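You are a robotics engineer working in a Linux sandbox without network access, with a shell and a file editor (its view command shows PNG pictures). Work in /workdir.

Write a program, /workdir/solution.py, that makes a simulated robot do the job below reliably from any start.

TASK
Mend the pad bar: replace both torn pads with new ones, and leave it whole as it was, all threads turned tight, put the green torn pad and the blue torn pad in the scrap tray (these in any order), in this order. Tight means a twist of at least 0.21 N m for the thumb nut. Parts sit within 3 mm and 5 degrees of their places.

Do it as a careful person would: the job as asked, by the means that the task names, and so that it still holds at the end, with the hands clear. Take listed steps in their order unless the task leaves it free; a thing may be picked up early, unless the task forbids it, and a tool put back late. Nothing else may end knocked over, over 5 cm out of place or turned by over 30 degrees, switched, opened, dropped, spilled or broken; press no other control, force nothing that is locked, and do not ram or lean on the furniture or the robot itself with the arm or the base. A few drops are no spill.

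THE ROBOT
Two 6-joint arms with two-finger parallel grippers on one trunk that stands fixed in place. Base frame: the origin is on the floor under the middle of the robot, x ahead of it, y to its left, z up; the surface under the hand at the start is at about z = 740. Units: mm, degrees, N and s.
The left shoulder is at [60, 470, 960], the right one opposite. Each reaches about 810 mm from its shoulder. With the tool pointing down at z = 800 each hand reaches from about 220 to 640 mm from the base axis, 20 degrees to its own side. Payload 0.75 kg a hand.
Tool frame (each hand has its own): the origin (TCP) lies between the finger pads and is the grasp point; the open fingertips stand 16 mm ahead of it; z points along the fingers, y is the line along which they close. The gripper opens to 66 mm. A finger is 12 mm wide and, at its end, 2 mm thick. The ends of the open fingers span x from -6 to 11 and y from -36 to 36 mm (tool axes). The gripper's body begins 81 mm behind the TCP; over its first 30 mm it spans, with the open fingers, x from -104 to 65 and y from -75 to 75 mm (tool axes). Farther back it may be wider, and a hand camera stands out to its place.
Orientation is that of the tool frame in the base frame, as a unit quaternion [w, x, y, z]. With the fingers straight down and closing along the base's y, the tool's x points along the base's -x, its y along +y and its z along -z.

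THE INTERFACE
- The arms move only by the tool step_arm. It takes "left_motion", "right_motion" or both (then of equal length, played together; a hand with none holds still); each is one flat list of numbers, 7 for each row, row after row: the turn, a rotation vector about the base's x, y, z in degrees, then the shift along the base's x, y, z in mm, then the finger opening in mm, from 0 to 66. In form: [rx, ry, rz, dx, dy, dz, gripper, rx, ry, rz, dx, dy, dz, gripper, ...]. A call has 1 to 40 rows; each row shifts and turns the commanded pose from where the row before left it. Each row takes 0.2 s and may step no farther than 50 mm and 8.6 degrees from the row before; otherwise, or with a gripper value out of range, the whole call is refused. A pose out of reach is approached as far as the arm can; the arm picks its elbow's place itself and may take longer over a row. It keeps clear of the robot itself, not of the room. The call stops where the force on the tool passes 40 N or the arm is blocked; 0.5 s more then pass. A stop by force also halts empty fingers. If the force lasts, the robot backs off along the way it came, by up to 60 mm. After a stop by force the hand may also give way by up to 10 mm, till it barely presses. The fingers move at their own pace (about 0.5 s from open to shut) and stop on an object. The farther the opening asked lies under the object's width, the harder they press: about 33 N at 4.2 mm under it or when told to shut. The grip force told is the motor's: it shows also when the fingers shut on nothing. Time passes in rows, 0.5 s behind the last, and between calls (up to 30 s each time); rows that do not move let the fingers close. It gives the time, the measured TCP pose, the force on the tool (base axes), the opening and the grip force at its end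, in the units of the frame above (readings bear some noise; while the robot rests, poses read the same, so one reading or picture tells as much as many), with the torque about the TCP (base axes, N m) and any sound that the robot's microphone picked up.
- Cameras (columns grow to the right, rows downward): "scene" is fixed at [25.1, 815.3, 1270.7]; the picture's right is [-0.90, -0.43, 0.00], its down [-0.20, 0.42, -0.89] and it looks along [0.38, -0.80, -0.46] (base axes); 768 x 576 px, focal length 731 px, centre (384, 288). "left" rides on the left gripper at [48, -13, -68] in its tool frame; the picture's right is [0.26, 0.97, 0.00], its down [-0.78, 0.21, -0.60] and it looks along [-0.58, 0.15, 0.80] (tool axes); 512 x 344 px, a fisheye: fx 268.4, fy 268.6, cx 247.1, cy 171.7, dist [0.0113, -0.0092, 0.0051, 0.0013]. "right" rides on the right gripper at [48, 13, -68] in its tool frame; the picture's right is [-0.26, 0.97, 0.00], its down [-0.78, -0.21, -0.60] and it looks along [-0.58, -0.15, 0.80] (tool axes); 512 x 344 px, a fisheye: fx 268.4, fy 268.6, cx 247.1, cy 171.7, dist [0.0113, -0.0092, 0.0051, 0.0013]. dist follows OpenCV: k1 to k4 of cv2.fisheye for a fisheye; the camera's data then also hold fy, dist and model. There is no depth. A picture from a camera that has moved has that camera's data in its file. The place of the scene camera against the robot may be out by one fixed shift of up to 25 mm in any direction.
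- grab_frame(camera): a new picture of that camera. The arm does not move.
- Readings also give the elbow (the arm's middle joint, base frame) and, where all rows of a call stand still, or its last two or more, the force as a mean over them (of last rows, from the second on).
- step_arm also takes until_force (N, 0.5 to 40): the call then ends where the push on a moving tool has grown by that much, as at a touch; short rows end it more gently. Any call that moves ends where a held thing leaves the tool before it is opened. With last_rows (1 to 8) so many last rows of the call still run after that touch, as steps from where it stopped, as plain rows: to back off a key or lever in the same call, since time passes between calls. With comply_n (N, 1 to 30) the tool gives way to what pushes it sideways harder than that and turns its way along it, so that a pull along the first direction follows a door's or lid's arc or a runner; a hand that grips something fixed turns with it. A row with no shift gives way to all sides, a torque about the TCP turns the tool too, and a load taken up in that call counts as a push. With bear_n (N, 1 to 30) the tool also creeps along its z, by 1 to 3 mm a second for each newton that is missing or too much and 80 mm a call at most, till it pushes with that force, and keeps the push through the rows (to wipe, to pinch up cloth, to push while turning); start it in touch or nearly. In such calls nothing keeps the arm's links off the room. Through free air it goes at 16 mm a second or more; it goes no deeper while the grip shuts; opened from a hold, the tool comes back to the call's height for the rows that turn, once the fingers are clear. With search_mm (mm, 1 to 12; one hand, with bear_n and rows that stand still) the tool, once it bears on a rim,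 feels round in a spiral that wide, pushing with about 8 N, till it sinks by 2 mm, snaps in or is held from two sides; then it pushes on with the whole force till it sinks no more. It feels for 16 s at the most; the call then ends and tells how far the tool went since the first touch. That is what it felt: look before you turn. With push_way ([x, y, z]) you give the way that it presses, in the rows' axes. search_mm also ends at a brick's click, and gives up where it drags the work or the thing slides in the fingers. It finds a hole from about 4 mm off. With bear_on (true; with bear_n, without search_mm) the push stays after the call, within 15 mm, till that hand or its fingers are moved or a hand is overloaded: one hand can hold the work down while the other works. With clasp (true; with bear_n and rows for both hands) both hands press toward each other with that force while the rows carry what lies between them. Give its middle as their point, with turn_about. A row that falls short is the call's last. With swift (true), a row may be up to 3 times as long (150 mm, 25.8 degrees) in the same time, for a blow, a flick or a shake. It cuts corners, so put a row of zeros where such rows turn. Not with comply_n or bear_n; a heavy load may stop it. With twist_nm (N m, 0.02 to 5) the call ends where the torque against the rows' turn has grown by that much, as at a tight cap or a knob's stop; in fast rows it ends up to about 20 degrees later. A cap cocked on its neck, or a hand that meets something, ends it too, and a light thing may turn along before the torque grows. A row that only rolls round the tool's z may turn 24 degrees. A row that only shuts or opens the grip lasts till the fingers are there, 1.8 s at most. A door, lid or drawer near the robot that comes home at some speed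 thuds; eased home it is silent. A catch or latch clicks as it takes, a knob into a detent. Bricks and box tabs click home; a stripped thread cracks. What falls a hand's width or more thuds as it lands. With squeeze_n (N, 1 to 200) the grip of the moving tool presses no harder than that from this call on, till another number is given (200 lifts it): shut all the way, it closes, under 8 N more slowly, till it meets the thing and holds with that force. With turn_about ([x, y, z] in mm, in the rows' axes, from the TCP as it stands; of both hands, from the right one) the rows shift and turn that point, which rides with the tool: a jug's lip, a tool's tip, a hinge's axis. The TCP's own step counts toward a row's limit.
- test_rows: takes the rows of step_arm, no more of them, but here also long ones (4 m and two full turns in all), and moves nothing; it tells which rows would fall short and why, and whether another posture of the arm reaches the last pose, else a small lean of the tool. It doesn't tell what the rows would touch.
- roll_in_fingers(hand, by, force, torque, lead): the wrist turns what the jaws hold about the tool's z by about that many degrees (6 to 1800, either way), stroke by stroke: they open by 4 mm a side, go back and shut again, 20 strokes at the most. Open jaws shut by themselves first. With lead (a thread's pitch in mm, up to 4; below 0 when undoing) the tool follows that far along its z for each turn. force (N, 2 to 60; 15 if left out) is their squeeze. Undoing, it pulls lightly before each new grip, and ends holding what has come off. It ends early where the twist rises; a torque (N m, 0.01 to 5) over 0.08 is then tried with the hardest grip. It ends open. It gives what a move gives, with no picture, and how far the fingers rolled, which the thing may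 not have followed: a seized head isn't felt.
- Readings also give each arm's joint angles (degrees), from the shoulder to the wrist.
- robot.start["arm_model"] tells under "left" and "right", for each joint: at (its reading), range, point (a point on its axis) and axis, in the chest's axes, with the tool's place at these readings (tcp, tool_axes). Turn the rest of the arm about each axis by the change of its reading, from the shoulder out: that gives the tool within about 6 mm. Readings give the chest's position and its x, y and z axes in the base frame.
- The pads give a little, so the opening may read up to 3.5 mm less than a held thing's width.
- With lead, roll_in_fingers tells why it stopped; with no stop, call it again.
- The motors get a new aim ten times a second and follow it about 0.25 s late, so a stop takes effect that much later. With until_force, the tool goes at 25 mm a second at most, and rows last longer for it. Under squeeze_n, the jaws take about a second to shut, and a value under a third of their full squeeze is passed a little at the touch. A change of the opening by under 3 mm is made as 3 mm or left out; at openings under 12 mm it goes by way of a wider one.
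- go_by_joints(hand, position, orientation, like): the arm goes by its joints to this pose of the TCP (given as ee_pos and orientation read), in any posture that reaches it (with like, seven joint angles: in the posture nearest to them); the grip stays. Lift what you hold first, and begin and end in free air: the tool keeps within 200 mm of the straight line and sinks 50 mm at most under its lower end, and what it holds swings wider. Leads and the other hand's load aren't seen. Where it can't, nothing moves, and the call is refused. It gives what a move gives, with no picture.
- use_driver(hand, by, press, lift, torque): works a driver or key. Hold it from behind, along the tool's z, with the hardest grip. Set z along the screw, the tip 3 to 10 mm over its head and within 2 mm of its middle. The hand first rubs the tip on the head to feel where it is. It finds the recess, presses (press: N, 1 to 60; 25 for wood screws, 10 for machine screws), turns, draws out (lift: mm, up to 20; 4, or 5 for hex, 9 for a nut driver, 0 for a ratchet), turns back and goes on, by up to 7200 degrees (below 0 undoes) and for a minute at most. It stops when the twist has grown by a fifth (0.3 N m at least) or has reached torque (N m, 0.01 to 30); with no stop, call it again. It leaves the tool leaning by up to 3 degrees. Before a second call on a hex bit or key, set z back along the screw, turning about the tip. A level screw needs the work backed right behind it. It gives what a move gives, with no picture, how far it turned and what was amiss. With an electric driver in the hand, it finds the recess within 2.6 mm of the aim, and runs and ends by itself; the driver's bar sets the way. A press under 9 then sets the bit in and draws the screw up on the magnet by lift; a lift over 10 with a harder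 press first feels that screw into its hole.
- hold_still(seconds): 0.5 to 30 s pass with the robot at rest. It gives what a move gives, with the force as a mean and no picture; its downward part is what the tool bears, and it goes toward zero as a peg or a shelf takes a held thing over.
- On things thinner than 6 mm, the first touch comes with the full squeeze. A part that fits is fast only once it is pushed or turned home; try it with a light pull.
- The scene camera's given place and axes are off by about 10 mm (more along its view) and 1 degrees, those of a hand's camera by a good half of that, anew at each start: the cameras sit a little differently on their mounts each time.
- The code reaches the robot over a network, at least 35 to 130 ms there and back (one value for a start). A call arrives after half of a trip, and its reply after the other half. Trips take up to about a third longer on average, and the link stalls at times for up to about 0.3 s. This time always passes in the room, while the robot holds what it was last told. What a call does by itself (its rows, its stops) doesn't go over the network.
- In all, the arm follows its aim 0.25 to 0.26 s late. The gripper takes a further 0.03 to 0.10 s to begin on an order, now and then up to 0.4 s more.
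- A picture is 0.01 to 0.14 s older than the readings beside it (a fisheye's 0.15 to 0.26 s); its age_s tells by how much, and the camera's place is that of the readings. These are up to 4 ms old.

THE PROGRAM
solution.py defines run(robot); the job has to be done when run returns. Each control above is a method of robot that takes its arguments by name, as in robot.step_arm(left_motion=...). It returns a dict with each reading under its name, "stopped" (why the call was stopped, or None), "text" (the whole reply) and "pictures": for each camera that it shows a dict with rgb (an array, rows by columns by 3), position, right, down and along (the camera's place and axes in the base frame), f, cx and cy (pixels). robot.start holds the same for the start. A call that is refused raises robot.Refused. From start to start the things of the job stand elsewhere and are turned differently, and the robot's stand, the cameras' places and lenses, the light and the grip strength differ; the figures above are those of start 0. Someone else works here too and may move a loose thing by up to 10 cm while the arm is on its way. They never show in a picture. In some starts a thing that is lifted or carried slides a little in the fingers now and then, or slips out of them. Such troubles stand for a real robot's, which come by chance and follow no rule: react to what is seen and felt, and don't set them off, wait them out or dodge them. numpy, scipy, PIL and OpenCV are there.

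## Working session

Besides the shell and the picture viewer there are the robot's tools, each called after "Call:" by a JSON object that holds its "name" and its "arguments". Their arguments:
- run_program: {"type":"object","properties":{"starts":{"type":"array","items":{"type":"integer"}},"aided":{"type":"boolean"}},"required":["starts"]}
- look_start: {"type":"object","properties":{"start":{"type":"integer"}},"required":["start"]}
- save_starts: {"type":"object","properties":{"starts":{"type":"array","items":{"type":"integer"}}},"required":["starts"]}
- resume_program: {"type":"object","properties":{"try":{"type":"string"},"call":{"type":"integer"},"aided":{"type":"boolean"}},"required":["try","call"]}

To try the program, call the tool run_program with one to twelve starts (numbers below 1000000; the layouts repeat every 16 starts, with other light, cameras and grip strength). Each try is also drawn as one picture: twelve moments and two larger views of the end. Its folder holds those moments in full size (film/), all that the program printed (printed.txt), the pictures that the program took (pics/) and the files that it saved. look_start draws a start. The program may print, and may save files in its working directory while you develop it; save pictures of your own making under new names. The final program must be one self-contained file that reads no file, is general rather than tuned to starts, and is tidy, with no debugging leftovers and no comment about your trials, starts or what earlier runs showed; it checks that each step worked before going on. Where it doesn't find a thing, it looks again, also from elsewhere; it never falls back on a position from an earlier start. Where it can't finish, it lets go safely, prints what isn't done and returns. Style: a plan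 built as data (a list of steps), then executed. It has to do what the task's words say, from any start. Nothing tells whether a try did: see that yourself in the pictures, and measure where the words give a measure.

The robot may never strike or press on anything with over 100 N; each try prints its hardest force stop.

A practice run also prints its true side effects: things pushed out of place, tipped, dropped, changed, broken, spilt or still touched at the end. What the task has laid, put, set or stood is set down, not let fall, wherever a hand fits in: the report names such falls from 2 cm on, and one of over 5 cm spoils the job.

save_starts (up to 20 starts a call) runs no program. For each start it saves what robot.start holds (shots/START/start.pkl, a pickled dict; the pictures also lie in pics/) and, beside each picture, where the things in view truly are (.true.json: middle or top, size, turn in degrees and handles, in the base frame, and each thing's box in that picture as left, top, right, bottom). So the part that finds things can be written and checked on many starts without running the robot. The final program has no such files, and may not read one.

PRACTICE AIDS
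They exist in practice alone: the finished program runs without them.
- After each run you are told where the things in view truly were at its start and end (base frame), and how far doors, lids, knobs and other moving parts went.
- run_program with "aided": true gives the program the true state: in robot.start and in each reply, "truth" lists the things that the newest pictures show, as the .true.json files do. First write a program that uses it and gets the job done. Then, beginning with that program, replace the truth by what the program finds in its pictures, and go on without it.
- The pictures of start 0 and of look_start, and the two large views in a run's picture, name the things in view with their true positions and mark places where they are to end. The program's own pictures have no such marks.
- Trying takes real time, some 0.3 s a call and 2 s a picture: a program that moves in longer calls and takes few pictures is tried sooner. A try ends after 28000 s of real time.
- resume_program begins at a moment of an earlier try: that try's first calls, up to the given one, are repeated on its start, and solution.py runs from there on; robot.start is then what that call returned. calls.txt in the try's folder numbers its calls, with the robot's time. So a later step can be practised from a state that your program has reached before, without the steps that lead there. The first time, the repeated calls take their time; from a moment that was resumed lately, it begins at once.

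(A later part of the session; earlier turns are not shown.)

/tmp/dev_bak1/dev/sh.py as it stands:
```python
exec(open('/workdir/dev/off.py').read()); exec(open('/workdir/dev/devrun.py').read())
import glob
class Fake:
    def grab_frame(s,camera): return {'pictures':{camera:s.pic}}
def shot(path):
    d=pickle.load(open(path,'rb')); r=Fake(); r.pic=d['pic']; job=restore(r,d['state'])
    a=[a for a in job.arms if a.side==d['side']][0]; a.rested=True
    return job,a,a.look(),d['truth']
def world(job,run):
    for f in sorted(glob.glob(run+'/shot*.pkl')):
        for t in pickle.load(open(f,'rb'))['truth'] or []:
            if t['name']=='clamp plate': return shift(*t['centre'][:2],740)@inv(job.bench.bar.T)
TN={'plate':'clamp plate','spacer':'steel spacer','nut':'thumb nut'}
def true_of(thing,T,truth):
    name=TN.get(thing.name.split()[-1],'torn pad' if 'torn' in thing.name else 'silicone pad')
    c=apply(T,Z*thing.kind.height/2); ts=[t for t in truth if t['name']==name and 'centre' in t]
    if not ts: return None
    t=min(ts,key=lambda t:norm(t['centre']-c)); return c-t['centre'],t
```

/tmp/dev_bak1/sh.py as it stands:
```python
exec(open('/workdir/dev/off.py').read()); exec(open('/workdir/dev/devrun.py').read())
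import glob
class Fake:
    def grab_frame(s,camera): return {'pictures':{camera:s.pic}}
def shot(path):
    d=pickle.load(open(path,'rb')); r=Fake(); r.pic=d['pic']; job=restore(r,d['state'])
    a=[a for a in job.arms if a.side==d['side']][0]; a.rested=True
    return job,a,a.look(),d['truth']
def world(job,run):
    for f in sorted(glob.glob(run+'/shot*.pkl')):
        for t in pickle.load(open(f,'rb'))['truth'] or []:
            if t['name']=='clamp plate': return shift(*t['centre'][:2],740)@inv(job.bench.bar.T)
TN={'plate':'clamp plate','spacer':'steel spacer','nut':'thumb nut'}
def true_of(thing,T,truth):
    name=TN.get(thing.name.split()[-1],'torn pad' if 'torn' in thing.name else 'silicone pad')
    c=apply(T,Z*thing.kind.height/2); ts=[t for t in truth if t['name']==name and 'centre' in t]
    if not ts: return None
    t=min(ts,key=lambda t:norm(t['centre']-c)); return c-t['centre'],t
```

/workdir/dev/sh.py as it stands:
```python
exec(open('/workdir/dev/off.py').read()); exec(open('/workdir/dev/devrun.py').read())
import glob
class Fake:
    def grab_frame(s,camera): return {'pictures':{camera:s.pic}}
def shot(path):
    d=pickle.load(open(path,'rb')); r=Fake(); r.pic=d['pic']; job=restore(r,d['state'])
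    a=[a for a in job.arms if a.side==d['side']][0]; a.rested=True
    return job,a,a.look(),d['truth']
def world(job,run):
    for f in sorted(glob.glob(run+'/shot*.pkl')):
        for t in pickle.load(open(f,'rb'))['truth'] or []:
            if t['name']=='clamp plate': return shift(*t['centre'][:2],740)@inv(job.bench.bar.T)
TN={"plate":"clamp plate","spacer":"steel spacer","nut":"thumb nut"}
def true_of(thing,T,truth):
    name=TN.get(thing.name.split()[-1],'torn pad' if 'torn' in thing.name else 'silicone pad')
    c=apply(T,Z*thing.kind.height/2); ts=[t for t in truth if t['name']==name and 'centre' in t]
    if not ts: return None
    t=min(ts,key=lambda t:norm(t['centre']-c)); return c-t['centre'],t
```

```bash
cd /workdir && sed -n 470,1040p solution.py
```

```text
HAND = 199.7            # from the wrist to the TCP
STAND = (186.0, 858.0)  # how far forward and up the robot's stand keeps the hands away
OPEN = 66.0
# Three straight edges of the finger on the +y side, measured from its inner face.
FINGER_EDGES = np.array([[(-1.04, -.08, 16), (8.77, -.08, 16)], [(-23.2, 6.11, -45), (-1.04, -.08, 16)],
                         [(8.77, 1.92, 16), (16.98, 19.88, -25)]])
FINGER_HULLS = [
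    [(9.2, -.3, 16.5), (-1.6, -.3, 16.5), (9.2, 2.5, 16.5), (-1.6, 2.5, 16.5), (-34, 8, -75), (18.5, 23, -30),
     (12, 8, -75), (-20, 40, -75)],
    grid((0, 25), (13, 45), (-75, -31))]
FINGERS = {side: [Solid(np.array(h) * (1, side, 1)) for h in FINGER_HULLS] for side in (1, -1)}
FINGER_POINTS = np.vstack([np.linspace(a, b, 12) for a, b in (
    ((8.8, 0, 16), (14, 6, -45)), ((-1, 0, 16), (-23, 6, -45)), ((4, 2, 16), (0, 28, -45)),
    ((8.8, 2, 16), (21, 28, -45)), ((-1, 2, 16), (-23, 28, -45)))] + [grid((10, 23), (30, 45), [-33])])
BODY_POINTS = np.vstack([grid((-35, -5, 25), np.linspace(-72, 72, 7), [-81]), grid((38, 50, 62), (-25, 0, 25), [-60]),
                         grid(np.linspace(-104, 65, 9), np.linspace(-75, 75, 7), [-110]),
                         grid((-135, 70), (-75, 0, 75), (-120, -150))])


def hand_points(T, opening):
    fingers = [(FINGER_POINTS + Y * opening / 2) * (1, side, 1) for side in (1, -1)]
    return apply(T, np.vstack(fingers + [BODY_POINTS]))


class Shot(View):
    """A picture from a hand's camera, whose pose follows what is learnt about the arm afterwards."""

    def __init__(self, arm):
        super().__init__(arm.robot.grab_frame(camera=arm.side)["pictures"][arm.side])
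        self.arm, self.q, self.width = arm, arm.q, arm.width
        self.update()

    def update(self, D=np.eye(4)):
        self.hand = D @ self.arm.true_pose(self.q)
        self.T = self.hand @ self.arm.mount
        return self

    def fingers(self):
        return [b for side in (1, -1) for b in placed(FINGERS[side], self.hand @ shift(y=side * self.width / 2))]

    def held(self):
        return self.arm.load.bodies(self.hand @ self.arm.hold, self.arm.hold) if self.arm.load else []


class Arm:
    """One arm: its kinematics, what the camera has taught about its errors, and moves that allow for friction.

    Poses passed in and out are true poses of the fingers, not those that the motors read.
    """

    def __init__(self, robot, side):
        self.robot, self.side = robot, side
        start = robot.start
        model, chest = start["arm_model"][side], np.round(start["chest position"])
        self.q0 = np.array(model["at"])[JOINTS]
        self.limits = np.array(model["range"])[JOINTS]
        self.points = np.array(model["point"])[JOINTS] + chest
        self.axes = np.array(model["axis"])[JOINTS]
        self.axes /= norm(self.axes, axis=1, keepdims=True)
        self.home = pose(Rotation.from_matrix(np.array(model["tool_axes"]).T).as_matrix(), model["tcp"] + chest)
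        self.outward = np.sign(self.points[1, 1])
        self.errors, self.doubt = np.zeros(17), DOUBT
        self.read(start)
        self.q_seen = self.q
        self.mount = inv(self.forward(self.q)) @ View(start["pictures"][side]).T
        self.command = pose(DOWN, self.forward(self.q)[:3, 3] + (1, 0, 8))
        self.lag = np.zeros(6)  # the part of each joint's trail that is learnt on the way
        self.opening = OPEN
        self.rested = True
        self.load = None                # the thing in the fingers
        self.pinched = 0.0              # their opening when they took it
        self.hold = self.caught = None  # its pose in them: as last seen, and as it was gripped or has slid to

    # ---- kinematics

    def forward(self, q, jacobian=False):
        T, axes, points = np.eye(4), [], []
        for axis, point, turn in zip(self.axes, self.points, q - self.q0):
            axes.append(T[:3, :3] @ axis)
            points.append(apply(T, point))
            R = rot(axis * turn)
            T = T @ pose(R, point - R @ point)
        T = T @ self.home
        if not jacobian:
            return T
        return T, np.vstack([np.radians(np.cross(axes, T[:3, 3] - points)).T, np.transpose(axes)])

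    def true_pose(self, q, errors=None):
        e = self.errors if errors is None else errors
        reach = norm(self.forward(q)[:2, 3] - self.points[1, :2]) / 100 - 4.5
        q = q + e[:6] + np.r_[0, e[12:14] * reach, 0, 0, 0]
        return shift(*e[14:]) @ self.forward(q) @ pose(rot(e[9:12]), e[6:9])

    def solve(self, T, q, model=None):
        """Joint readings near q that put the fingers at T, or None."""
        scale = np.array([1, 1, 1, 3, 3, 3])
        for _ in range(30):
            miss = gap((model or self.true_pose)(q), T) * scale
            if abs(miss).max() < .01:
                return q
            J = self.forward(q + (0 if model else self.errors[:6]), True)[1] * scale[:, None]
            step = np.linalg.solve(J.T @ J + 1e-3 * np.eye(6), J.T @ miss)
            q = q + step * min(1, 20 / abs(step).max())
        return None

    @property
    def shoulder(self):
        return self.points[1] + self.errors[14:]

    def span(self, T):
        """From the shoulder to the wrist."""
        return T[:3, 3] - HAND * T[:3, 2] - self.shoulder

    def reaches(self, T):
        span = self.span(T)
        return norm(span[:2]) > REACH[0] and norm(span) < REACH[1]

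    def posture(self, T):
        """Joint readings for T that keep away from the limits, or None."""
        if not self.reaches(T):
            return None
        swing = -self.outward * heading(self.span(T))
        q = self.solve(T, np.array([swing, 25, 75, 0, 75, swing + self.outward * (heading(T[:3, 1]) - 90)]))
        if q is None:
            return None
        q[5] = wrap(q[5])
        free = (q > self.limits[:, 0] + 4).all() and (q < self.limits[:, 1] - 4).all()
        points = hand_points(self.forward(q), OPEN)
        barred = ((points[:, 0] < STAND[0]) & (points[:, 2] < STAND[1])).any()
        return q if free and q[4] > 18 and not barred else None

    def within_reach(self, T):
        """T, moved level toward the shoulder or away from it as far as needed."""
        span = self.span(T)
        far = norm(span[:2])
        fit = np.clip(far, REACH[0] + 1, np.sqrt((REACH[1] - 1) ** 2 - span[2] ** 2))
        return shift(*span[:2] * (fit / far - 1)) @ T

    @property
    def T(self):
        return self.true_pose(self.q)

    @property
    def p(self):
        return self.T[:3, 3]

    def extent(self, T):
        """Points on the hand and its load, with the hand at T."""
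        points = hand_points(T, self.width)
        return np.vstack([points, apply(T @ self.hold, self.load.kind.cloud)]) if self.load else points

    def bottom(self):
        """The height of the load's lowest point."""
        return apply(self.T @ self.hold, self.load.kind.points)[:, 2].min()

    def read(self, reply):
        q = np.array(reply[self.side + "_joint angles"])[JOINTS]
        T, J = self.forward(q, True)
        J, miss = J[:3] / .04, (reply[self.side + "_ee_pos"] - T[:3, 3]) / .04
        self.q = q + np.linalg.solve(J.T @ J + np.eye(6) / .03 ** 2, J.T @ miss)
        self.width = reply[self.side + "_width"]
        self.force = np.array(reply[self.side + "_force"])
        self.torque = np.dot(reply[self.side + "_moment"], -T[:3, 2])

    # ---- camera and calibration

    def look(self):
        if not self.rested:
            self.rest()
        view = Shot(self)
        view.mask(view.fingers() + view.held())
        return view

    def calibrate_camera(self):
        """Finds how the camera sits against the fingers, from their edges at several openings."""
        shots = []
        for opening in (20, 42, OPEN):
            self.grip(opening)
            view = self.look()
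            view.T = self.mount
            shots.append((view, self.width))
        t = np.linspace(.12, .9, 12)[:, None]

        def edges(D):
            for (view, width), side in product(shots, (1, -1)):
                for a, b in (FINGER_EDGES + Y * width / 2) * (1, side, 1):
                    points = apply(D, a + (b - a) * t)
                    along = side * (view.pixel(points + 1e-3 * (b - a)) - view.pixel(points))
                    n = along[:, ::-1] * (1, -1) / norm(along, axis=1, keepdims=True)
                    yield view, points, n, np.full(len(t), COLOUR["black"]), np.full(len(t), COLOUR["table"])

        fit = Fit(edges, self.mount[:3, 3], [6, 6, 6, .5, .5, .5], (40, 30, 20, 10, 5, 3, 3))
        if fit.share > .7:
            self.mount = inv(fit.D) @ self.mount
        return fit.share > .7

    def realign(self, D):
        """Takes it that all that was reckoned so far truly lies moved by the level motion D."""
        self.errors[14:16] += (apply(D, self.shoulder) - self.shoulder)[:2]
        self.errors[0] -= self.outward * heading(D[:3, 0])

    def localise(self, view, landmarks, others, spans=(10, 5, 3), guess=np.eye(4)):
        """Refines the arm's errors from a picture of landmarks, the hand moved by guess; gives whether it could."""
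        travel = min(abs(view.q - self.q_seen).max(), 60) / 60
        self.doubt = self.doubt + np.diag(np.r_[[.04, .04, .06, .08, .08, .08], [.15] * 3, [0] * 8] ** 2) * travel
        self.q_seen, T = view.q, view.update().hand
        H = np.column_stack([gap(T, self.true_pose(view.q, self.errors + e)) * 100 for e in np.eye(17) * .01])
        spread = H @ self.doubt @ H.T
        loose = 2 * spread + np.diag(np.array([1.5, 1.5, 1.5, .6, .6, .6]) ** 2)
        fit = fit_bodies([view.update(guess)], landmarks, others, view.hand[:3, 3], loose, spans)
        view.update()
        if fit.found < 40 or fit.share < .45:
            return False
        noise = inv(fit.info * .3 + inv(loose) * .01) + np.diag(np.array([.15, .15, .2, .08, .08, .08]) ** 2)
        seen = gap(T, guess @ T) - np.linalg.solve(fit.info + inv(loose) * .01, (fit.info + inv(loose)) @ fit.x)
        gain = self.doubt @ H.T @ inv(spread + noise)
        self.errors = self.errors + gain @ seen
        self.doubt = self.doubt - gain @ H @ self.doubt
        view.update()
        return True

    # ---- motion

    def aim(self, q, way=0, press=0.0):
        """The command that takes the joints to q, each moving its way, and presses down there with so many newtons."""
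        lever = self.forward(q, True)[1][2]
        borne = (self.load.kind.weight if self.load else 0) - press
        return self.forward(q + self.lag + lever * (SAG + GIVE * borne) + way * (STICK + RUB * abs(lever)))

    def send(self, commands, opening=None):
        """Plays commanded poses, a row or more each."""
        self.opening, self.rested = self.opening if opening is None else opening, False
        rows, last = [], self.command
        for T in commands:
            step = gap(last, T)
            spin = norm(np.cross(step[3:], last[:3, 2])) + norm(step[:3]) < 1e-3
            n = int(max(norm(step[:3]) / 45, norm(step[3:]) / (23.9 if spin else 8.4))) + 1
            rows += [[*step[3:] / n, *step[:3] / n, self.opening]] * n
            last = T
        for i in range(0, len(rows), 40):
            try:
                reply = self.robot.step_arm(**{self.side + "_motion": np.ravel(rows[i:i + 40]).tolist()})
            except self.robot.Refused as refusal:
                self.command = self.forward(self.q)
                raise Trouble(f"the {self.side} arm refused: {refusal}") from None
            self.read(reply)
            if reply["stopped"]:
                self.command = self.forward(self.q)
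                raise Stopped(f"the {self.side} arm stopped: {reply['stopped'].split(': ', 1)[-1].split(';')[0]}")
        self.command = last

    def rest(self):
        """Sets the command where no joint is urged either way, so that the arm neither creeps nor presses."""
        self.send([self.aim(self.q)])
        self.rested = True

    def settle(self):
        """Rests in free air by an absolute command: rows are relative, and their sum strays from what is reckoned."""
        self.lag = self.lag * .6
        T = self.aim(self.q)
        try:
            self.read(self.robot.go_by_joints(
                hand=self.side, position=T[:3, 3].tolist(), like=np.insert(self.q, 2, 0).tolist(),
                orientation=np.roll(Rotation.from_matrix(T[:3, :3]).as_quat(), 1).tolist()))
        except self.robot.Refused:
            return
        self.command, self.rested = T, True

    def grip(self, opening):
        self.send([self.aim(self.q)] + [self.aim(self.q)] * 2, opening)

    def follow(self, postures, free=True, press=0.0):
        """Goes through the postures, one to a row. In free air it learns from where it comes to rest."""
        commands, last, way, run = [], self.q.copy(), np.zeros(6), np.zeros(6)
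        for q in postures:
            step = (q - last) * (abs(q - last) > .06)
            run = run * (step * way >= 0) + abs(step)
            way, last = np.where(step == 0, way, np.sign(step)), last + step
            commands.append(self.aim(q, way, press))
        self.send(commands)
        if free:
            self.lag = np.clip(self.lag + .35 * np.clip(q - self.q, -1, 1) * (run > .3), -UNSURE, UNSURE)

    def postures(self, poses):
        path = [self.q]
        for T in poses:
            q = self.solve(T, path[-1])
            if q is None or (q < self.limits[:, 0]).any() or (q > self.limits[:, 1]).any():
                raise Trouble(f"the {self.side} arm cannot reach {T[:3, 3].round()}")
            path.append(q)
        return path[1:]

    def line(self, T, pace):
        start = self.T
        step = gap(start, T)
        n = int(max(norm(step[:3]) / pace, norm(step[3:]) / 7.5)) + 1
        return self.postures([twist(step * k / n, start[:3, 3]) @ start for k in range(1, n + 1)])

    def move(self, T, pace=15.0, **options):
        """Goes straight to T, pace mm to a row."""
        self.follow(self.line(T, pace), **options)

    def approach(self, T, within=1.0, tries=3, pace=8.0):
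        """Comes down on T with a run-up for every joint, which is the only way they stop where they should."""
        for _ in range(tries):
            miss = gap(self.T, T)
            if norm(miss[:3] * (1, 1, .5)) < within and norm(miss[3:]) < .7 * within:
                return
            path = self.line(shift(z=6) @ T, pace)
            goal = self.solve(T, path[-1])
            run = goal - path[-1]
            run = np.where(run < -.01, -1, 1) * np.maximum(abs(run), .4)
            self.follow(path[:-1] + [goal - run * k for k in (1, 1, .75, .5, .25, 0)])

    def roll(self, by):
        """Turns the last joint alone; above 0 is anticlockwise from above."""
        n = int(abs(by) / 23) + 1
        self.send([self.command @ yawed(-by * k / n) for k in range(1, n + 1)])


# ---------------------------------------------------------------- the things (origins under their middles)

TABLE_Z = 740.0
BASE_TOP, PLATE_SEAT, SPACER_SEAT, NUT_SEAT, STUD_TOP = 20.0, 32.0, 40.0, 64.0, 76.0
THREAD, FREE, TURNS = 7.5, 2130.0, 2350.0  # from tight to free: a nut's rise, its least and its usual turn
STUD_Y = {"left": 142.0, "right": -142.0}
SLOT_Y = {"green": 96.0, "red": 32.0, "white": -32.0, "blue": -96.0}
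DOME = [(18.8, 12), (18.6, 19.1), (17.6, 25.2), (15.8, 31.2), (13.55, 36.3), (10.65, 40.3),
        (7.85, 43.7), (4.75, 45.7), (.1, 46.4)]
BOTH = (-1, 1)


@dataclass(eq=False)
class Kind:
    solids: list
    marks: list                   # groups of (colour, points) by which it is found
    period: float = 360           # the range of turns that can be told apart, or in which it stands
    berth: float = 8              # the room that hands keep from it
    pinch: tuple = (3.5, 12, 0)   # x and z of the point between the fingers that takes it, and its height on it
    grips: tuple = ()             # the hand's turns against it
    opening: float = OPEN
    width: tuple = (0, 0)         # what the opening may read when it is held
    entry: float = 0              # how far above its seat in the bar it first meets a rim
    play: float = 0               # how far off it may be there and still go in
    slack: tuple = ()             # how far off its seat it may seem when it is in: above it, held and free, and beside
    weight: float = 0
    squash: float = 0             # the share by which it gets narrower between the fingers
    toppled: list = None          # its solids as they show when it has toppled, if they differ
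    tips: tuple = ()              # the tilts at which it comes to rest when it topples
    flips: bool = False           # it is the same upside down
    repeats: tuple = (0,)         # the shifts along its y at which it looks nearly the same

    def __post_init__(self):
        self.points = np.vstack([solid.points for solid in self.solids])
        self.radius = norm(self.points[:, :2], axis=1).max()
        low, high = self.points.min(0), self.points.max(0)
        self.height, self.grain = high[2], np.clip(self.radius / 12, 1.5, 6)
        self.squeezed = [[solid.scaled(1 - self.squash * axis) for solid in self.solids] for axis in (X, Y)]
        self.cloud = grid(*(np.linspace(a, b, int((b - a) / 15) + 2) for a, b in zip(low, high)))

    def skin(self, rng):
        """About a hundred points just under its surface, by colour."""
        points, skin = rng.uniform(self.cloud[0], self.cloud[-1], (3000, 3)), {}
        for solid in self.toppled or self.solids:
            colour = COLOUR["black"] if solid.tint == "any" else solid.colour
            skin[colour] = skin.get(colour, False) | (abs(solid.distance(points) + 2) < 1)
        return {colour: points[under][:120 // len(skin)] for colour, under in skin.items() if under.sum() > 20}

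    def grasp(self, yaw, lean):
        """The hand's pose against the thing."""
        x, z, height = self.pinch
        return shift(z=height) @ yawed(yaw) @ pose(rot(Y * lean) @ DOWN) @ shift(-x, 0, -z)

    def nearest(self, T, like):
        """Of the poses in which it looks as at T, the one that is most upright and turned most like another."""
        if self.flips:
            T = max(T, T @ pose(DOWN, Z * self.height), key=lambda flip: flip[2, 2] + .1 * flip[:3, 2] @ like[:3, 2])
        R = T[:3, :3].T @ like[:3, :3]
        turn = np.degrees(np.arctan2(R[1, 0] - R[0, 1], R[0, 0] + R[1, 1]))
        return T @ yawed(turn - wrap(turn, self.period) if self.period else turn)

    def tipped(self, T):
        """The poses in which it can lie tipped over, with its middle about that of T."""
        at, middle = shift(*apply(T, Z * self.height / 2)), shift(z=-self.height / 2)
        for tip, yaw in product(self.tips, range(0, 180 if self.flips else 360, 30)):
            lie = at @ yawed(yaw) @ pose(rot(Y * tip)) @ middle
            low = apply(lie, self.points)[:, 2].min() - TABLE_Z
            yield shift(z=-low * (low < 9)) @ lie

    def yaws(self, step):
        return np.arange(-self.period / 2, self.period / 2 or 1, step)


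def around(x, y, z):
    return np.vstack([grid((-x, x), (-.7 * y, 0, .7 * y), [z]), grid((-.7 * x, 0, .7 * x), (-y, y), [z])])


def pad(colour, torn=False):
    solids = [box((-23.9, 23.9), (-23.9, 23.9), (0, 12), "wood"), lathe(DOME, colour)]
    if torn:
        solids = [solids[0], lathe(DOME[:4], colour), lathe(DOME[3:], "any", traced=False)]
    marks = [(colour, ring(15, 16, 8)), ("black" if torn else colour, ring(4, 41, 6)),
             ("wood", grid((-20, 20), (-20, 20), [12])), ("table", around(31, 31, 6))]
    return Kind(solids, marks, period=90, pinch=(3.5, 12, 7.5), grips=(0, 90, 180, 270), width=(41, 50), entry=4,
                play=.7, slack=(1.1, 2.2, 2), weight=.4, squash=.032, tips=(90, 114))


BASE = Kind(
    [box((-46.85, 33.05), (-160.8, 160.8), (19.9, 20), "metal"),
     box((-46.85, 33.05), (-160.8, 160.8), (-20, 19.8), "table", traced=False)]
    + [box((-44.3, -33.2), (y - 20.1, y + 20.1), (20.1, 20.2), colour, traced=colour != "white")
       for colour, y in SLOT_Y.items()]
    + [box((-11.4, 11.4), (s * 160.8, s * 181), (3.1, 3.2), "metal") for s in BOTH]
    + [box((-27.5, 27.5), (y + s * 24.7, y + s * 27.5), (20, 23), "metal", traced=False)
       for y in SLOT_Y.values() for s in BOTH]
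    + [lathe([(4, 20), (4, 75), (3, 76)], at=(0, y), sides=12) for y in STUD_Y.values()],
    [("red", np.vstack([ring(9, 80, 4, (0, y)) for y in STUD_Y.values()] + [ring(8, 50, 4, (0, SLOT_Y["red"]))])),
     ("white", ring(8, 50, 4, (0, SLOT_Y["white"]))), ("black", grid((-19, 19), (-125, -64, 0, 64, 125), [40])),
     ("table", grid((-68, 52), (-140, -70, 0, 70, 140), [20]))],
    berth=1.5)
PLATE = Kind(
    [box((-26.9, 26.9), (-158, 158), (0, 8), "black", bores=[(y, 19.9) for y in SLOT_Y.values()])],
    [("black", grid((-17, 0, 17), (-150, -128, -64, 0, 64, 128, 150), [8])),
     ("table", grid((-8, 8), SLOT_Y.values(), [4])), ("table", around(38, 168, 4))],
    period=180, berth=3, pinch=(3.5, 12, 5), grips=(90, 270), width=(50, 57), entry=STUD_TOP - PLATE_SEAT, play=1.2,
    slack=(2, 2.2, 2), weight=.9, flips=True, repeats=(0, -64, 64, -128, 128))
SPACER = Kind(
    [lathe([(9, 23.9), (9, 24)], "chrome"), lathe([(5, 24.1), (5, 24.2)], "any"),
     lathe([(9, 0), (9, 23.8)], "table", traced=False)],
    [("chrome", ring(7, 24, 10)), ("table", ring(13, 24, 10))],
    period=0, berth=4, pinch=(3.5, 12, 10), grips=tuple(range(0, 360, 30)), opening=36, width=(13, 20),
    entry=STUD_TOP - SPACER_SEAT, play=2, slack=(5, 5, 5), weight=.3,
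    toppled=[lathe([(8.4, .3), (8.4, 23.7)], "chrome")], tips=(90,), flips=True)
KNOB = [lathe([(13.8, 8), (13.8, 18.7)], "red"), lathe([(4.15, 19.6), (4.15, 19.7)], "any")] + [
    lathe([(5, 8), (5, 18.7)], "red", 11 * rot(Z * a)[:2, 0], 12) for a in range(30, 390, 60)]
NUT = Kind(
    KNOB + [lathe([(7, 0), (7, 8)])],
    [("red", ring(9, 17, 8)), ("red", apply(yawed(30), ring(14.3, 19, 6))), ("table", ring(23, 14, 10))],
    period=60, berth=4, pinch=(.7, 5.8, 13.8), grips=tuple(range(30, 390, 60)), opening=44, width=(24, 33),
    entry=STUD_TOP - NUT_SEAT - THREAD, play=1.3, slack=(.7, 1.3, 3.5), weight=.1,
    toppled=KNOB + [lathe([(7.5, 0), (7.5, 8)], "wood")], tips=(41, 90))
TRAY = Kind(
    [box((-82, 82), (-57, 57), (0, 1), "yellow", traced=False)]
    + [box((s * 82, s * 85), (-50, 50), (0, 30), "yellow") for s in BOTH]
    + [box((-75, 75), (s * 57, s * 60), (0, 30), "yellow") for s in BOTH]
    + [Solid([(s * x, t * y, z) for x, y in ((75, 60), (72, 57), (82, 47), (85, 50), (82, 57)) for z in (0, 30)],
             "yellow", False) for s in BOTH for t in BOTH],
    [("yellow", around(78, 53, 30)), ("table", around(96, 71, 26))],
    period=180, berth=4)
TRAY_FLOOR = 4.0
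LEAFLET = Kind(
    [Solid([(x, y, z) for x, z in ((-96, 0), (57, 265), (96, 0)) for y in (-210, 210)], "white")],
    [("white", np.vstack([grid([-96 + z * 153 / 265], np.linspace(-200, 200, 11), [z]) for z in (8, 70, 140)])),
     ("table", grid([-106], np.linspace(-200, 200, 9), [0])), ("table", grid((-90, -70), (-222, 222), [0]))],
    period=100, berth=15)


# Where a thing can be. In the bar it is at its seat or right over it; of a lost one, only its last pose is known.
IN_BAR, ON_TABLE, IN_TRAY, ASTRAY, LOST = "in the bar", "on the table", "in the tray", "astray", "lost"


class Thing:
    def __init__(self, name, kind, seat=None):
        self.name, self.kind, self.seat = name, kind, seat
        self.T, self.place = None, LOST
        self.firm = False  # it sits at its seat and its pose is sure, so it serves as a landmark
        self.undone = 0.0  # the degrees by which a nut on its stud is short of tight
        self.drag = .15    # the N m that the wrist reads while it turns that nut freely

    def put(self, T, place):
        self.T, self.place, self.firm = T, place, False

    @property
    def middle(self):
        return apply(self.T, Z * self.kind.height / 2)

    def bodies(self, T=None, hold=None):
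        T = self.T if T is None else T
        solids = self.kind.solids if hold is None else self.kind.squeezed[int(abs(hold[1, 1]) > .7)]
        return placed(self.kind.toppled if self.kind.toppled and tilt(T) > 35 else solids, T)


def all_things():
    things = [Thing("bar", BASE, shift()), Thing("plate", PLATE, shift(z=PLATE_SEAT)),
              Thing("tray", TRAY), Thing("leaflet", LEAFLET)]
    for side, y in STUD_Y.items():
        things += [Thing(f"{side} spacer", SPACER, shift(0, y, SPACER_SEAT)),
                   Thing(f"{side} nut", NUT, shift(0, y, NUT_SEAT))]
    for colour, y in SLOT_Y.items():
        seat = shift(0, y, BASE_TOP)
        if colour in ("green", "blue"):
            things += [Thing(f"torn {colour} pad", pad(colour, True), seat),
                       Thing(f"new {colour} pad", pad(colour), seat)]
        else:
            things.append(Thing(f"{colour} pad", pad(colour), seat))
    return {thing.name: thing for thing in things}


# ---------------------------------------------------------------- what is where, and what can be reached

AREA = np.array([(150, -550), (850, 700)])  # the part of the table that is searched
CELL = 5
LEANS = (0, -8, 8, -14, 14, -20, 20, -26, 26, -32)
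SLANT = 42  # the most that a hand slants, to right a thing that has fallen


def upward(hand):
    """The steepest way along which open fingers come and go."""
    way = Z - hand[:3, 1] * hand[2, 1]
    return way / norm(way)


def effort(arm, hands, rise):
    """How unwelcome these poses are to an arm, which is least exact stretched out, folded up or twisted."""
    spans = hands[..., :3, 3] - HAND * hands[..., :3, 2] - arm.shoulder
    far, near = np.maximum(norm(spans, axis=-1), norm(spans + Z * rise, axis=-1)), norm(spans[..., :2], axis=-1)
    twisted = wrap(heading(hands[..., :3, 1]) - 90 - heading(spans))
    cost = (np.maximum(far - 500, 0) / 55) ** 2 + (np.maximum(320 - near, 0) / 55) ** 2 + (twisted / 130) ** 2
    elbow = np.arccos(np.minimum(norm(spans, axis=-1) / 610, 1)) - np.arctan2(spans[..., 2], near)
    forearm = spans * (1, 1, 0) * (np.cos(elbow) / near)[..., None] - Z * np.sin(elbow)[..., None]
    wrist = np.degrees(np.arccos(np.clip((forearm * hands[..., :3, 2]).sum(-1), -1, 1)))
    cost += (np.maximum(45 - wrist, 0) / 8) ** 2 + (np.maximum(STAND[0] + 90 - hands[..., 0, 3], 0) / 25) ** 2
    return np.where((far < REACH[1] - 1) & (near > REACH[0] + 1) & (abs(twisted) < 166), cost, np.inf)


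def cheapest(costs, count=None):
    """The indices of the finite costs, the lowest first."""
    order = np.argsort(costs, axis=None)[:count]
    return zip(*np.unravel_index(order[np.isfinite(costs.flat[order])], costs.shape))


def cover(clouds):
    """A chart of the table that marks the cells under each cloud of points."""
    chart = np.zeros((AREA[1] - AREA[0]) // CELL, np.uint8)
    for points in clouds:
        cells = np.rint((points[:, :2] - AREA[0]) / CELL).astype(np.int32)
        cv2.fillConvexPoly(chart, cv2.convexHull(cells[:, ::-1]), 1)
    return chart


def footprints(things):
    return cover(apply(thing.T, thing.kind.points) for thing in things)


def lookup(chart, points):
    cells = np.rint((points - AREA[0]) / CELL).astype(int).clip(0, np.subtract(chart.shape, 1))
    return chart[cells[..., 0], cells[..., 1]]


class Bench:
    """The things on the table: finding them in pictures, and choosing grasps and places for them."""

    def __init__(self, arms):
        self.arms = arms
        self.things = all_things()
        self.bar = self.things["bar"]
        self.floor = None  # the cells of the table on which nothing unknown stands
        self.kept = 0      # those that the small parts leave free for the plate
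        self.whim = 0      # how much chance goes into the choice of a grasp, so as not to repeat one that has failed
        self.rng = np.random.default_rng(0)

    def standing(self, *left_out):
        left_out += tuple(arm.load for arm in self.arms)
        return [thing for thing in self.things.values() if thing.place != LOST and thing not in left_out]

    def bodies(self, *left_out):
        return [body for thing in self.standing(*left_out) for body in thing.bodies()]

    def seat(self, thing):
        return shift(z=min(thing.undone / TURNS, 1) * THREAD) @ self.bar.T @ thing.seat
```

```bash
cd /workdir && sed -n 95,465p solution.py; cat dev/mm.py | head -50; ls runs | tail -60 | tr '\n' ' '
```

```text
    "green": ((-.37, -1.05, -.25), (.15, .45, .8, .6)),
    "red": ((.65, -.11, -.25), (.3, .13, .8, .6)),
    "blue": ((-.25, .40, -.25), (.14, .2, .8, .6)),
    "white": ((.025, -.07, .25), (.07, .07, .45, .4)),
    "wood": ((.17, -.32, -.15), (.095, .14, .8, .55)),
    "yellow": ((.16, -1.0, .05), (.12, .5, .7, .45)),
    "black": ((.01, .01, -1.05), (.12, .12, .7, .45)),
    "metal": ((.02, -.04, .1), (.08, .08, .6, .6)),
    "chrome": ((.01, -.05, -.4), (.085, .085, 1.1, 1.1)),
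}
COLOUR = {name: i for i, name in enumerate([*COLOURS, "any"])}
MAT_RGB = np.float32([118, 142, 123])


class View:
    """A picture with its camera's pose and, for each pixel, how well it suits each colour."""

    def __init__(self, picture, T=None):
        self.rgb = picture["rgb"]
        self.h, self.w = self.rgb.shape[:2]
        axes = np.array([picture["right"], picture["down"], picture["along"]]).T
        self.T = pose(axes, picture["position"]) if T is None else T
        self.dist = picture.get("dist")
        self.f = np.array([picture["f"], picture.get("fy", picture["f"])])
        self.c = np.array([picture["cx"], picture["cy"]])
        smooth = cv2.GaussianBlur(self.rgb.astype(np.float32), (0, 0), 0.7)
        a, b, _ = self.tints(smooth)
        mat = (abs(a + b + .33) < .18) & (abs(a - b + .05) < .35) & (smooth[..., 1] > 50)
        self.img = smooth * MAT_RGB / (np.median(smooth[mat], 0) if mat.sum() > 500 else MAT_RGB)
        a, b, light = self.tints(self.img)
        vivid = np.minimum(1.145 / (1 + 20 / np.maximum(self.img.mean(2), 1)), 1)  # colours fade in the shade
        like = np.dstack([np.exp(-.5 * (((a - m[0] * vivid) / s[0]) ** 2 + ((b - m[1] * vivid) / s[1]) ** 2
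                                        + ((light - m[2]) / np.where(light < m[2], s[2], s[3])) ** 2))
                          for m, s in COLOURS.values()])
        like /= like + .25 * like.max(2, keepdims=True) + .003
        self.like = np.dstack([like, np.full_like(a, .8)]).astype(np.float16)
        self.clear = np.ones((self.h // 4, self.w // 4), bool)
        self.known = self.depth = None

    @staticmethod
    def tints(img):
        log = np.log(img + 10)
        return log[..., 0] - log[..., 1], log[..., 2] - log[..., 1], np.log((img.mean(2) + 10) / 138)

    def bend(self, angle):
        return np.polyval([*self.dist[::-1], 1], angle * angle)

    def pixel(self, points):
        p = (points - self.T[:3, 3]) @ self.T[:3, :3]
        if self.dist is None:
            return self.c + self.f * p[..., :2] / np.maximum(p[..., 2:], 1e-3)
        r = np.hypot(p[..., 0], p[..., 1]) + 1e-9
        angle = np.minimum(np.arctan2(r, p[..., 2]), 1.6)
        return self.c + self.f * p[..., :2] * (angle * self.bend(angle) / r)[..., None]

    def ray(self, pixels):
        m = (np.asarray(pixels, float) - self.c) / self.f
        r = norm(m, axis=-1) + 1e-9
        angle = np.arctan(r)
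        if self.dist is not None:
            for _ in range(5):
                angle = r / self.bend(angle)
        d = np.concatenate([m * (np.sin(angle) / r)[..., None], np.cos(angle)[..., None]], -1)
        return d @ self.T[:3, :3].T

    def at_height(self, pixels, z):
        d = self.ray(pixels)
        return self.T[:3, 3] + d * ((z - self.T[2, 3]) / np.minimum(d[..., 2], -1e-3))[..., None]

    def inside(self, u, margin=4):
        lit = norm((u - self.c) / self.f, axis=-1) < 1.08
        return lit & (u > margin).all(-1) & (u[..., 0] < self.w - 1 - margin) & (u[..., 1] < self.h - 1 - margin)

    def lattice(self):
        """Every fourth pixel of every fourth row."""
        return np.indices(self.clear.shape).reshape(2, -1).T[:, ::-1] * 4 + 1.5

    def coarse(self, chart, u):
        x, y = np.moveaxis((u / 4).astype(int), -1, 0)
        return chart.reshape(self.clear.shape)[y.clip(0, self.h // 4 - 1), x.clip(0, self.w // 4 - 1)]

    def mask(self, bodies):
        """Marks the part of the picture that these bodies hide."""
        hidden = cast(self, bodies, self.lattice())[0].reshape(self.clear.shape) >= 0
        self.clear = cv2.dilate(hidden.astype(np.uint8), np.ones((3, 3))) == 0

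    def expect(self, bodies):
        """Works out which colour is to be expected where, and how far off, if only these bodies stand on the table."""
        who, self.depth = cast(self, bodies, self.lattice())
        self.known = np.array([solid.colour for solid, _ in bodies] + [COLOUR["table"]])[who]
        return self

    def shows(self, points):
        """The points' pixels, and whether neither the hand nor what is expected hides them."""
        u = self.pixel(points)
        near = norm(points - self.T[:3, 3], axis=-1) < self.coarse(self.depth, u) + 3
        return u, self.inside(u) & self.coarse(self.clear, u) & near

    def suits(self, u, colour):
        x, y = np.moveaxis(np.rint(u).astype(int), -1, 0)
        return self.like[y.clip(0, self.h - 1), x.clip(0, self.w - 1), colour].astype(np.float32)


class Solid:
    """A convex body of one colour, with upright bores (y, radius). Only a traced outline is sought in pictures."""

    def __init__(self, points, colour=None, traced=True, bores=()):
        self.points, self.tint, self.bores = np.asarray(points, float), colour, bores
        self.colour = COLOUR.get(colour, -1)
        self.traced = traced and colour is not None
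        hull = ConvexHull(self.points)
        self.planes, face = np.unique(hull.equations.round(6), axis=0, return_inverse=True)
        face = face.ravel()
        edges = np.array([(tri[k - 2], tri[k - 1], face[i], face[j])
                          for i, (tri, near) in enumerate(zip(hull.simplices, hull.neighbors))
                          for k, j in enumerate(near) if i < j and face[i] != face[j]])
        self.ends, self.faces = self.points[edges[:, :2]], edges[:, 2:]
        self.middle = self.points.mean(0)
        self.radius = norm(self.points - self.middle, axis=1).max()

    def scaled(self, by):
        return Solid(self.points * by, self.tint, self.traced, self.bores)

    def hit(self, eye, rays):
        depth = np.full(len(rays), np.inf)
        m = self.middle - eye
        near = np.flatnonzero(m @ m - (rays @ m) ** 2 < self.radius ** 2)
        if len(near):
            slope = rays[near] @ self.planes[:, :3].T
            t = -(self.planes[:, :3] @ eye + self.planes[:, 3]) / np.where(slope == 0, 1e-12, slope)
            enter, leave = np.where(slope < 0, t, 0).max(1), np.where(slope >= 0, t, np.inf).min(1)
            met = (enter < leave) & (leave > 0)
            for y, radius in self.bores:
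                off = [norm((eye + rays[near] * end[:, None] - Y * y)[:, :2], axis=1) for end in (enter, leave)]
                met &= np.maximum(*off) > radius
            depth[near] = np.where(met, enter, np.inf)
        return depth

    def distance(self, points):
        return np.max([(points @ self.planes[:, :3].T + self.planes[:, 3]).max(1)]
                      + [radius - norm(points[:, :2] - (0, y), axis=1) for y, radius in self.bores], 0)

    def outline(self, eye, step):
        """Points on the outline, step radians apart, with their outward normals."""
        front = self.planes[:, :3] @ eye + self.planes[:, 3] > 0
        ends = self.ends[front[self.faces[:, 0]] != front[self.faces[:, 1]]]
        outward = ends.mean(1) - self.middle
        for (y, radius), z in product(self.bores, (self.points[:, 2].min(), self.points[:, 2].max())):
            rim = ring(radius, z, 36, (0, y))
            ends = np.vstack([ends, np.stack([rim, np.roll(rim, 1, 0)], 1)])
            outward = np.vstack([outward, (0, y, z) - rim])
        along, sight = ends[:, 1] - ends[:, 0], ends.mean(1) - eye
        normal = np.cross(sight, along)
        length = norm(normal, axis=1) / (sight ** 2).sum(1)
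        normal *= (np.sign((normal * outward).sum(1)) / (norm(normal, axis=1) + 1e-12))[:, None]
        run = np.r_[0, np.cumsum(length)]
        at = np.arange(step / 2, run[-1], step)
        i = np.searchsorted(run, at) - 1
        return ends[i, 0] + along[i] * ((at - run[i]) / length[i])[:, None], normal[i]


def grid(xs, ys, zs):
    return np.array(list(product(xs, ys, zs)), float)


def ring(radius, z, count, at=(0, 0)):
    a = np.arange(count) * 2 * np.pi / count
    return np.c_[at[0] + radius * np.cos(a), at[1] + radius * np.sin(a), np.full(count, z)]


def box(xs, ys, zs, colour=None, **options):
    return Solid(grid(xs, ys, zs), colour, **options)


def lathe(profile, colour=None, at=(0, 0), sides=24, **options):
    return Solid(np.vstack([ring(radius, z, sides, at) for radius, z in profile]), colour, **options)


def placed(solids, T):
    return [(solid, T) for solid in solids]


def cast(view, bodies, pixels):
    """Index of the body that each pixel shows (-1 for none) and its distance."""
    rays = view.ray(pixels)
    best, who = np.full(len(rays), np.inf), np.full(len(rays), -1)
    for i, (solid, T) in enumerate(bodies):
        depth = solid.hit((view.T[:3, 3] - T[:3, 3]) @ T[:3, :3], rays @ T[:3, :3])
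        nearer = depth < best
        best[nearer], who[nearer] = depth[nearer], i
    return who, best


def clearance(points, bodies, limit=40.0):
    """How near the points come to the bodies (at most limit)."""
    for solid, T in bodies:
        near = norm(points - apply(T, solid.middle), axis=1) < solid.radius + max(limit, 0)
        if near.any():
            limit = min(limit, solid.distance((points[near] - T[:3, 3]) @ T[:3, :3]).min())
    return limit


def visible_edges(view, bodies, others, step=4.0):
    """Outline points that should show, their normals in the picture and the colours inside and outside."""
    points, normals, owner = [], [], []
    for i, (solid, T) in enumerate(bodies):
        if solid.traced:
            p, n = solid.outline((view.T[:3, 3] - T[:3, 3]) @ T[:3, :3], step / view.f[0])
            points.append(apply(T, p))
            normals.append(n @ T[:3, :3].T)
            owner += [i] * len(p)
    points, normals, owner = np.vstack(points), np.vstack(normals), np.array(owner, int)
    u = view.pixel(points)
    shown = view.inside(u)
    points, normals, owner, u = points[shown], normals[shown], owner[shown], u[shown]
    tangent = view.pixel(points + 1e-3 * np.cross(normals, points - view.T[:3, 3])) - u
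    n = tangent[:, ::-1] * (1, -1) / (norm(tangent, axis=1, keepdims=True) + 1e-12)
    n *= np.sign(((view.pixel(points + .1 * normals) - u) * n).sum(1))[:, None]
    everything = bodies + others
    colours = np.array([solid.colour for solid, _ in everything] + [COLOUR["table"]])
    on, behind, beyond = cast(view, everything, np.vstack([u - .3 * n, u - 2 * n, u + 2 * n]))[0].reshape(3, -1)
    inner, outer = colours[owner], colours[beyond]
    keep = (on == owner) & (colours[behind] == inner) & (outer != inner) & (outer >= 0)
    return points[keep], n[keep], inner[keep], outer[keep]


def seek_edges(view, u, n, inner, outer, span):
    """Offsets along the normals to the best step from the inner to the outer colour, and which were found."""
    s = np.arange(-span - 3, span + 3.01, .5)
    line = u[:, None] + n[:, None] * s[:, None]
    across = (n[:, ::-1] * (-1, 1))[:, None]
    profile = sum(cv2.remap(view.img, (line + k * across).astype(np.float32), None, cv2.INTER_LINEAR,
                            borderMode=cv2.BORDER_REPLICATE) for k in (-1, 0, 1)) / 3
    slope = norm(profile[:, 2:] - profile[:, :-2], axis=2)[:, 4:-4]
    slope *= np.sqrt(np.maximum(90 / (profile.mean((1, 2)) + 5), 1))[:, None]
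    a, b = view.suits(line, inner[:, None]), view.suits(line, outer[:, None])
    match = np.maximum(a[:, :-12], a[:, 2:-10]) * np.max([b[:, 10:-2], b[:, 12:], .35 * (1 - a[:, 12:])], 0)
    middle = slope[:, 1:-1]
    peak = (middle >= slope[:, :-2]) & (middle > slope[:, 2:]) & (middle > 4)
    score = peak * match * np.sqrt(np.minimum(middle, 25)) * np.exp(-.5 * (s[6:-6] / span) ** 2)
    i, j = np.arange(len(u)), score.argmax(1)
    before, top, after = slope[i, j], slope[i, j + 1], slope[i, j + 2]
    offset = s[6:-6][j] + .25 * (after - before) / np.maximum(2 * top - before - after, 1e-6)
    return offset, peak[i, j] & (match[i, j] > .12)


class Fit:
    """Moves a model, against a prior, until its edges lie on those in one or more pictures.

    edges(D) gives (view, points, normals, inner, outer) for each picture, for the model moved by D.
    The prior is six standard deviations, or a covariance, of shift and turn about pivot.
    """

    def __init__(self, edges, pivot, prior, spans):
        prior = np.asarray(prior, float)
        weight = inv(prior if prior.ndim == 2 else np.diag(prior ** 2))
        pivot = np.array(pivot, float)
        self.x, self.D, self.info = np.zeros(6), np.eye(4), np.zeros((6, 6))
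        self.found, self.share = 0, 0.0
        for span in spans:
            matches, total = [], 0
            for view, points, n, inner, outer in edges(self.D):
                total += len(points)
                if len(points):
                    u = view.pixel(points)
                    offset, ok = seek_edges(view, u, n, inner, outer, span)
                    matches.append((view, apply(inv(self.D), points[ok]), n[ok], ((u * n).sum(1) + offset)[ok]))
            if sum(len(m[1]) for m in matches) < 6:
                return

            def misses(x):
                D = twist(x, pivot)
                return np.concatenate([(v.pixel(apply(D, p)) * n).sum(1) - goal for v, p, n, goal in matches])

            for scale in np.geomspace(span, max(span / 6, .6), 6):
                r = misses(self.x)
                J = np.column_stack([(misses(self.x + e) - r) * 100 for e in np.eye(6) * .01])
                Jw = J.T / (1 + (r / scale) ** 2) ** 2 / max(scale, 1) ** 2
                self.info = Jw @ J
                self.x = self.x - np.linalg.solve(self.info + weight, Jw @ r + weight @ self.x)
            self.D = twist(self.x, pivot)
        self.found = int((abs(misses(self.x)) < 1.2).sum())
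        self.share = self.found / total


def fit_bodies(views, bodies, others, pivot, prior, spans=(10, 5, 3)):
    def edges(D):
        moved = [(solid, D @ T) for solid, T in bodies]
        return [(view, *visible_edges(view, moved, others + view.fingers())) for view in views]

    return Fit(edges, pivot, prior, spans)


def layer(views, cells, z, colour):
    """For each picture, how well the cells at height z suit a colour, and whether it shows them.

    The table's colour stands for whatever is expected behind the cells.
    """
    points = np.concatenate([cells, np.full_like(cells[..., :1], z)], -1)
    pixels, shown = zip(*(view.shows(points) for view in views))
    like = [view.suits(u, view.coarse(view.known, u) if colour == "table" else COLOUR[colour])
            for view, u in zip(views, pixels)]
    return np.array(like), np.array(shown)


def plane(low, high, step):
    return np.dstack(np.meshgrid(*(np.arange(a, b, step) for a, b in zip(low, high)), indexing="ij")).astype(float)


def search(views, marks, low, high, z, yaws, step, allowed=None):
    """The level pose between low and high at which groups of coloured marks suit the pictures best, and its score."""
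    edge = int(max(norm(points[:, :2], axis=1).max() for _, points in marks) / step) + 2
    cells = plane(np.subtract(low, edge * step), np.add(high, edge * step), step)
    inner = cells[edge:-edge, edge:-edge]
    layers = {}
    for colour, points in marks:
        for height in set(points[:, 2]):
            like, shown = layer(views, cells, z + height, colour)
            layers[colour, height] = ((like * shown).sum(0) + (.05 if colour == "table" else .02)) / (shown.sum(0) + .1)
    usable = 1 if allowed is None else allowed(inner)
    best = (None, -1)
    for yaw in yaws:
        score = usable
        for colour, points in marks:
            steps = np.rint(apply(yawed(yaw), points)[:, :2] / step).astype(int) + edge
            score = score * sum(layers[colour, height][i:i + inner.shape[0], j:j + inner.shape[1]]
                                for (i, j), height in zip(steps, points[:, 2])) / len(points)
        score = cv2.GaussianBlur(score, (3, 3), 0) ** (1 / len(marks))
        if score.max() > best[1]:
            best = shift(*inner[np.unravel_index(score.argmax(), score.shape)], z) @ yawed(yaw), score.max()
    return best


def votes(view, cells, colours, bare):
    """For each of a thing's colours and each point in space, how far a picture speaks for it or against it.

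    What is to be expected says nothing, nor does print on white or what lies beyond the table.
    bare tells where the table reaches.
    """
    u, shown = view.shows(cells)
    beyond = np.isinf(view.depth) & (bare(view.at_height(view.lattice(), TABLE_Z)[:, :2]) == 0)
    known = np.where(beyond | (view.known == COLOUR["white"]), COLOUR["any"], view.known)
    like = np.array([view.suits(u, colour) for colour in colours])
    like = np.minimum(like, np.maximum(1.1 - view.suits(u, view.coarse(known, u)), .4))
    vote = np.maximum(like, np.minimum(like.max(0), .4)) - .4
    return shown * np.minimum(vote, 3 * vote)


def climb(score, poses, turns, rng):
    """The poses after each has been nudged toward a better score, the best first. 1 mm goes with these turns."""
    best = score(poses)
    for size in np.geomspace(12, .5, 150):
        steps = rng.normal(0, size, (len(poses), 6)) * (rng.random((len(poses), 6)) < .5)
        tried = poses.copy()
        tried[:, :3, :3] = poses[:, :3, :3] @ Rotation.from_rotvec(steps[:, 3:] * turns).as_matrix()
        tried[:, :3, 3] += steps[:, :3]
        scores = score(tried)
        poses[scores > best], best = tried[scores > best], np.maximum(scores, best)
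    return poses[np.argsort(-best)]


# ---------------------------------------------------------------- the arms

JOINTS = [0, 1, 3, 4, 5, 6]
# How many degrees each joint trails its command. A joint's lever is the mm by which a degree of it lifts the hand.
STICK = np.array([.27, .16, .5, .2, .14, .25])  # by friction
RUB = np.array([0, .07, 0, 0, 0, 0])            # by friction, for each mm of lever
SAG = np.array([0, .16, .07, 0, .04, 0])        # by the arm's weight, for each mm of lever
UNSURE = np.array([1, 1.5, 2.5, 1, 2, 1])       # at most, by what is learnt on the way
GIVE = .04                                      # by each newton of load, for each mm of lever

exec(open('/workdir/dev/sh.py').read())
Arm.note=lambda *a:None
def marks(v,bodies,others,k):
    im=cv2.resize(np.ascontiguousarray(v.rgb[...,::-1]),None,fx=k,fy=k,interpolation=cv2.INTER_CUBIC); im=(255*(im/255.)**.7).astype(np.uint8)
    p,n,i,o=visible_edges(v,bodies,others+v.fingers()); u=v.pixel(p); off,ok=seek_edges(v,u,n,i,o,3)
    for uu,nn,f,g in zip(u,n,off,ok):
        c=(0,255,0) if g and abs(f)<1.2 else (0,255,255) if g else (255,0,255)
        cv2.circle(im,tuple(np.rint((uu+.5)*k-.5).astype(int)),2,c,-1)
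        if g: cv2.line(im,tuple(np.rint((uu+.5)*k-.5).astype(int)),tuple(np.rint((uu+nn*f+.5)*k-.5).astype(int)),c,1)
    return im
if __name__=='__main__' and len(sys.argv)>1:
  ims=[]
  for arg in sys.argv[1:]:
    run,n,name=arg.split(':'); job,a,v,tr=shot(f'/workdir/runs/{run}/shot{int(n):04d}.pkl'); b=job.bench
    if name=='bar':
        if a.load: job.check_hold(a,v)
        fit=fit_bodies([v],*b.landmarks(v),v.hand[:3,3],[3,3,3,1,1,1],(20,10,5,3,3)); L,O=b.landmarks(v); print(fit.share,fit.found)
        ims.append(cv2.resize(marks(v,[(s,fit.D@T) for s,T in L],O,2),(896,602)))
    else:
        t=b.things[name]; b.localise(v); b.note=lambda w,t,s,f: print(f.share,f.found)
        T=b.refit(t,v,t.T,[1.5,1.5,3,2,2,10]); T=t.T if T is None else T
        im=marks(v,t.bodies(T),b.bodies(t),6); ims.append(cv2.getRectSubPix(im,(896,602),tuple(6*float(x) for x in v.pixel(t.middle))))
  ims+=[ims[0]*0]*(len(ims)%2); cv2.imwrite('/tmp/g.png',np.vstack([np.hstack(ims[i:i+2]) for i in range(0,len(ims),2)]))
056_start168 056_start169 056_start170 056_start171 057_start161 057_start162 057_start163 057_start168 057_start170 057_start173 057_start179 057_start184 057_start186 057_start202 058_start162 059_start162 060_start117 060_start162 060_start163 060_start165 060_start170 060_start186 061_start208 061_start209 061_start210 061_start211 061_start212 061_start213 061_start214 061_start215 061_start216 061_start217 061_start218 061_start221 062_start215 062_start217 063_start219 063_start220 063_start222 063_start223 063_start224 063_start225 063_start226 063_start227 063_start228 063_start229 063_start230 063_start233 064_start231 064_start232 064_start234 064_start235 064_start236 064_start237 064_start238 064_start239 064_start31337 064_start4711 064_start777777 064_start90210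 
```

```bash
cd /workdir && python3 - <<'E'
import cv2,numpy as np
ims=[]
for n in ('274_right','531_right','557_right','583_right','609_right','502_left'):
    im=cv2.imread(f'runs/064_start239/pics/{n}.png')[30:160,190:320]
    im=cv2.resize(im,None,fx=3,fy=3,interpolation=cv2.INTER_CUBIC); cv2.putText(im,n,(3,14),0,.5,(0,255,255),1); ims.append(im)
cv2.imwrite('/tmp/g.png',np.vstack([np.hstack(ims[:3]),np.hstack(ims[3:])]))
E
```

```text
(no output)
```

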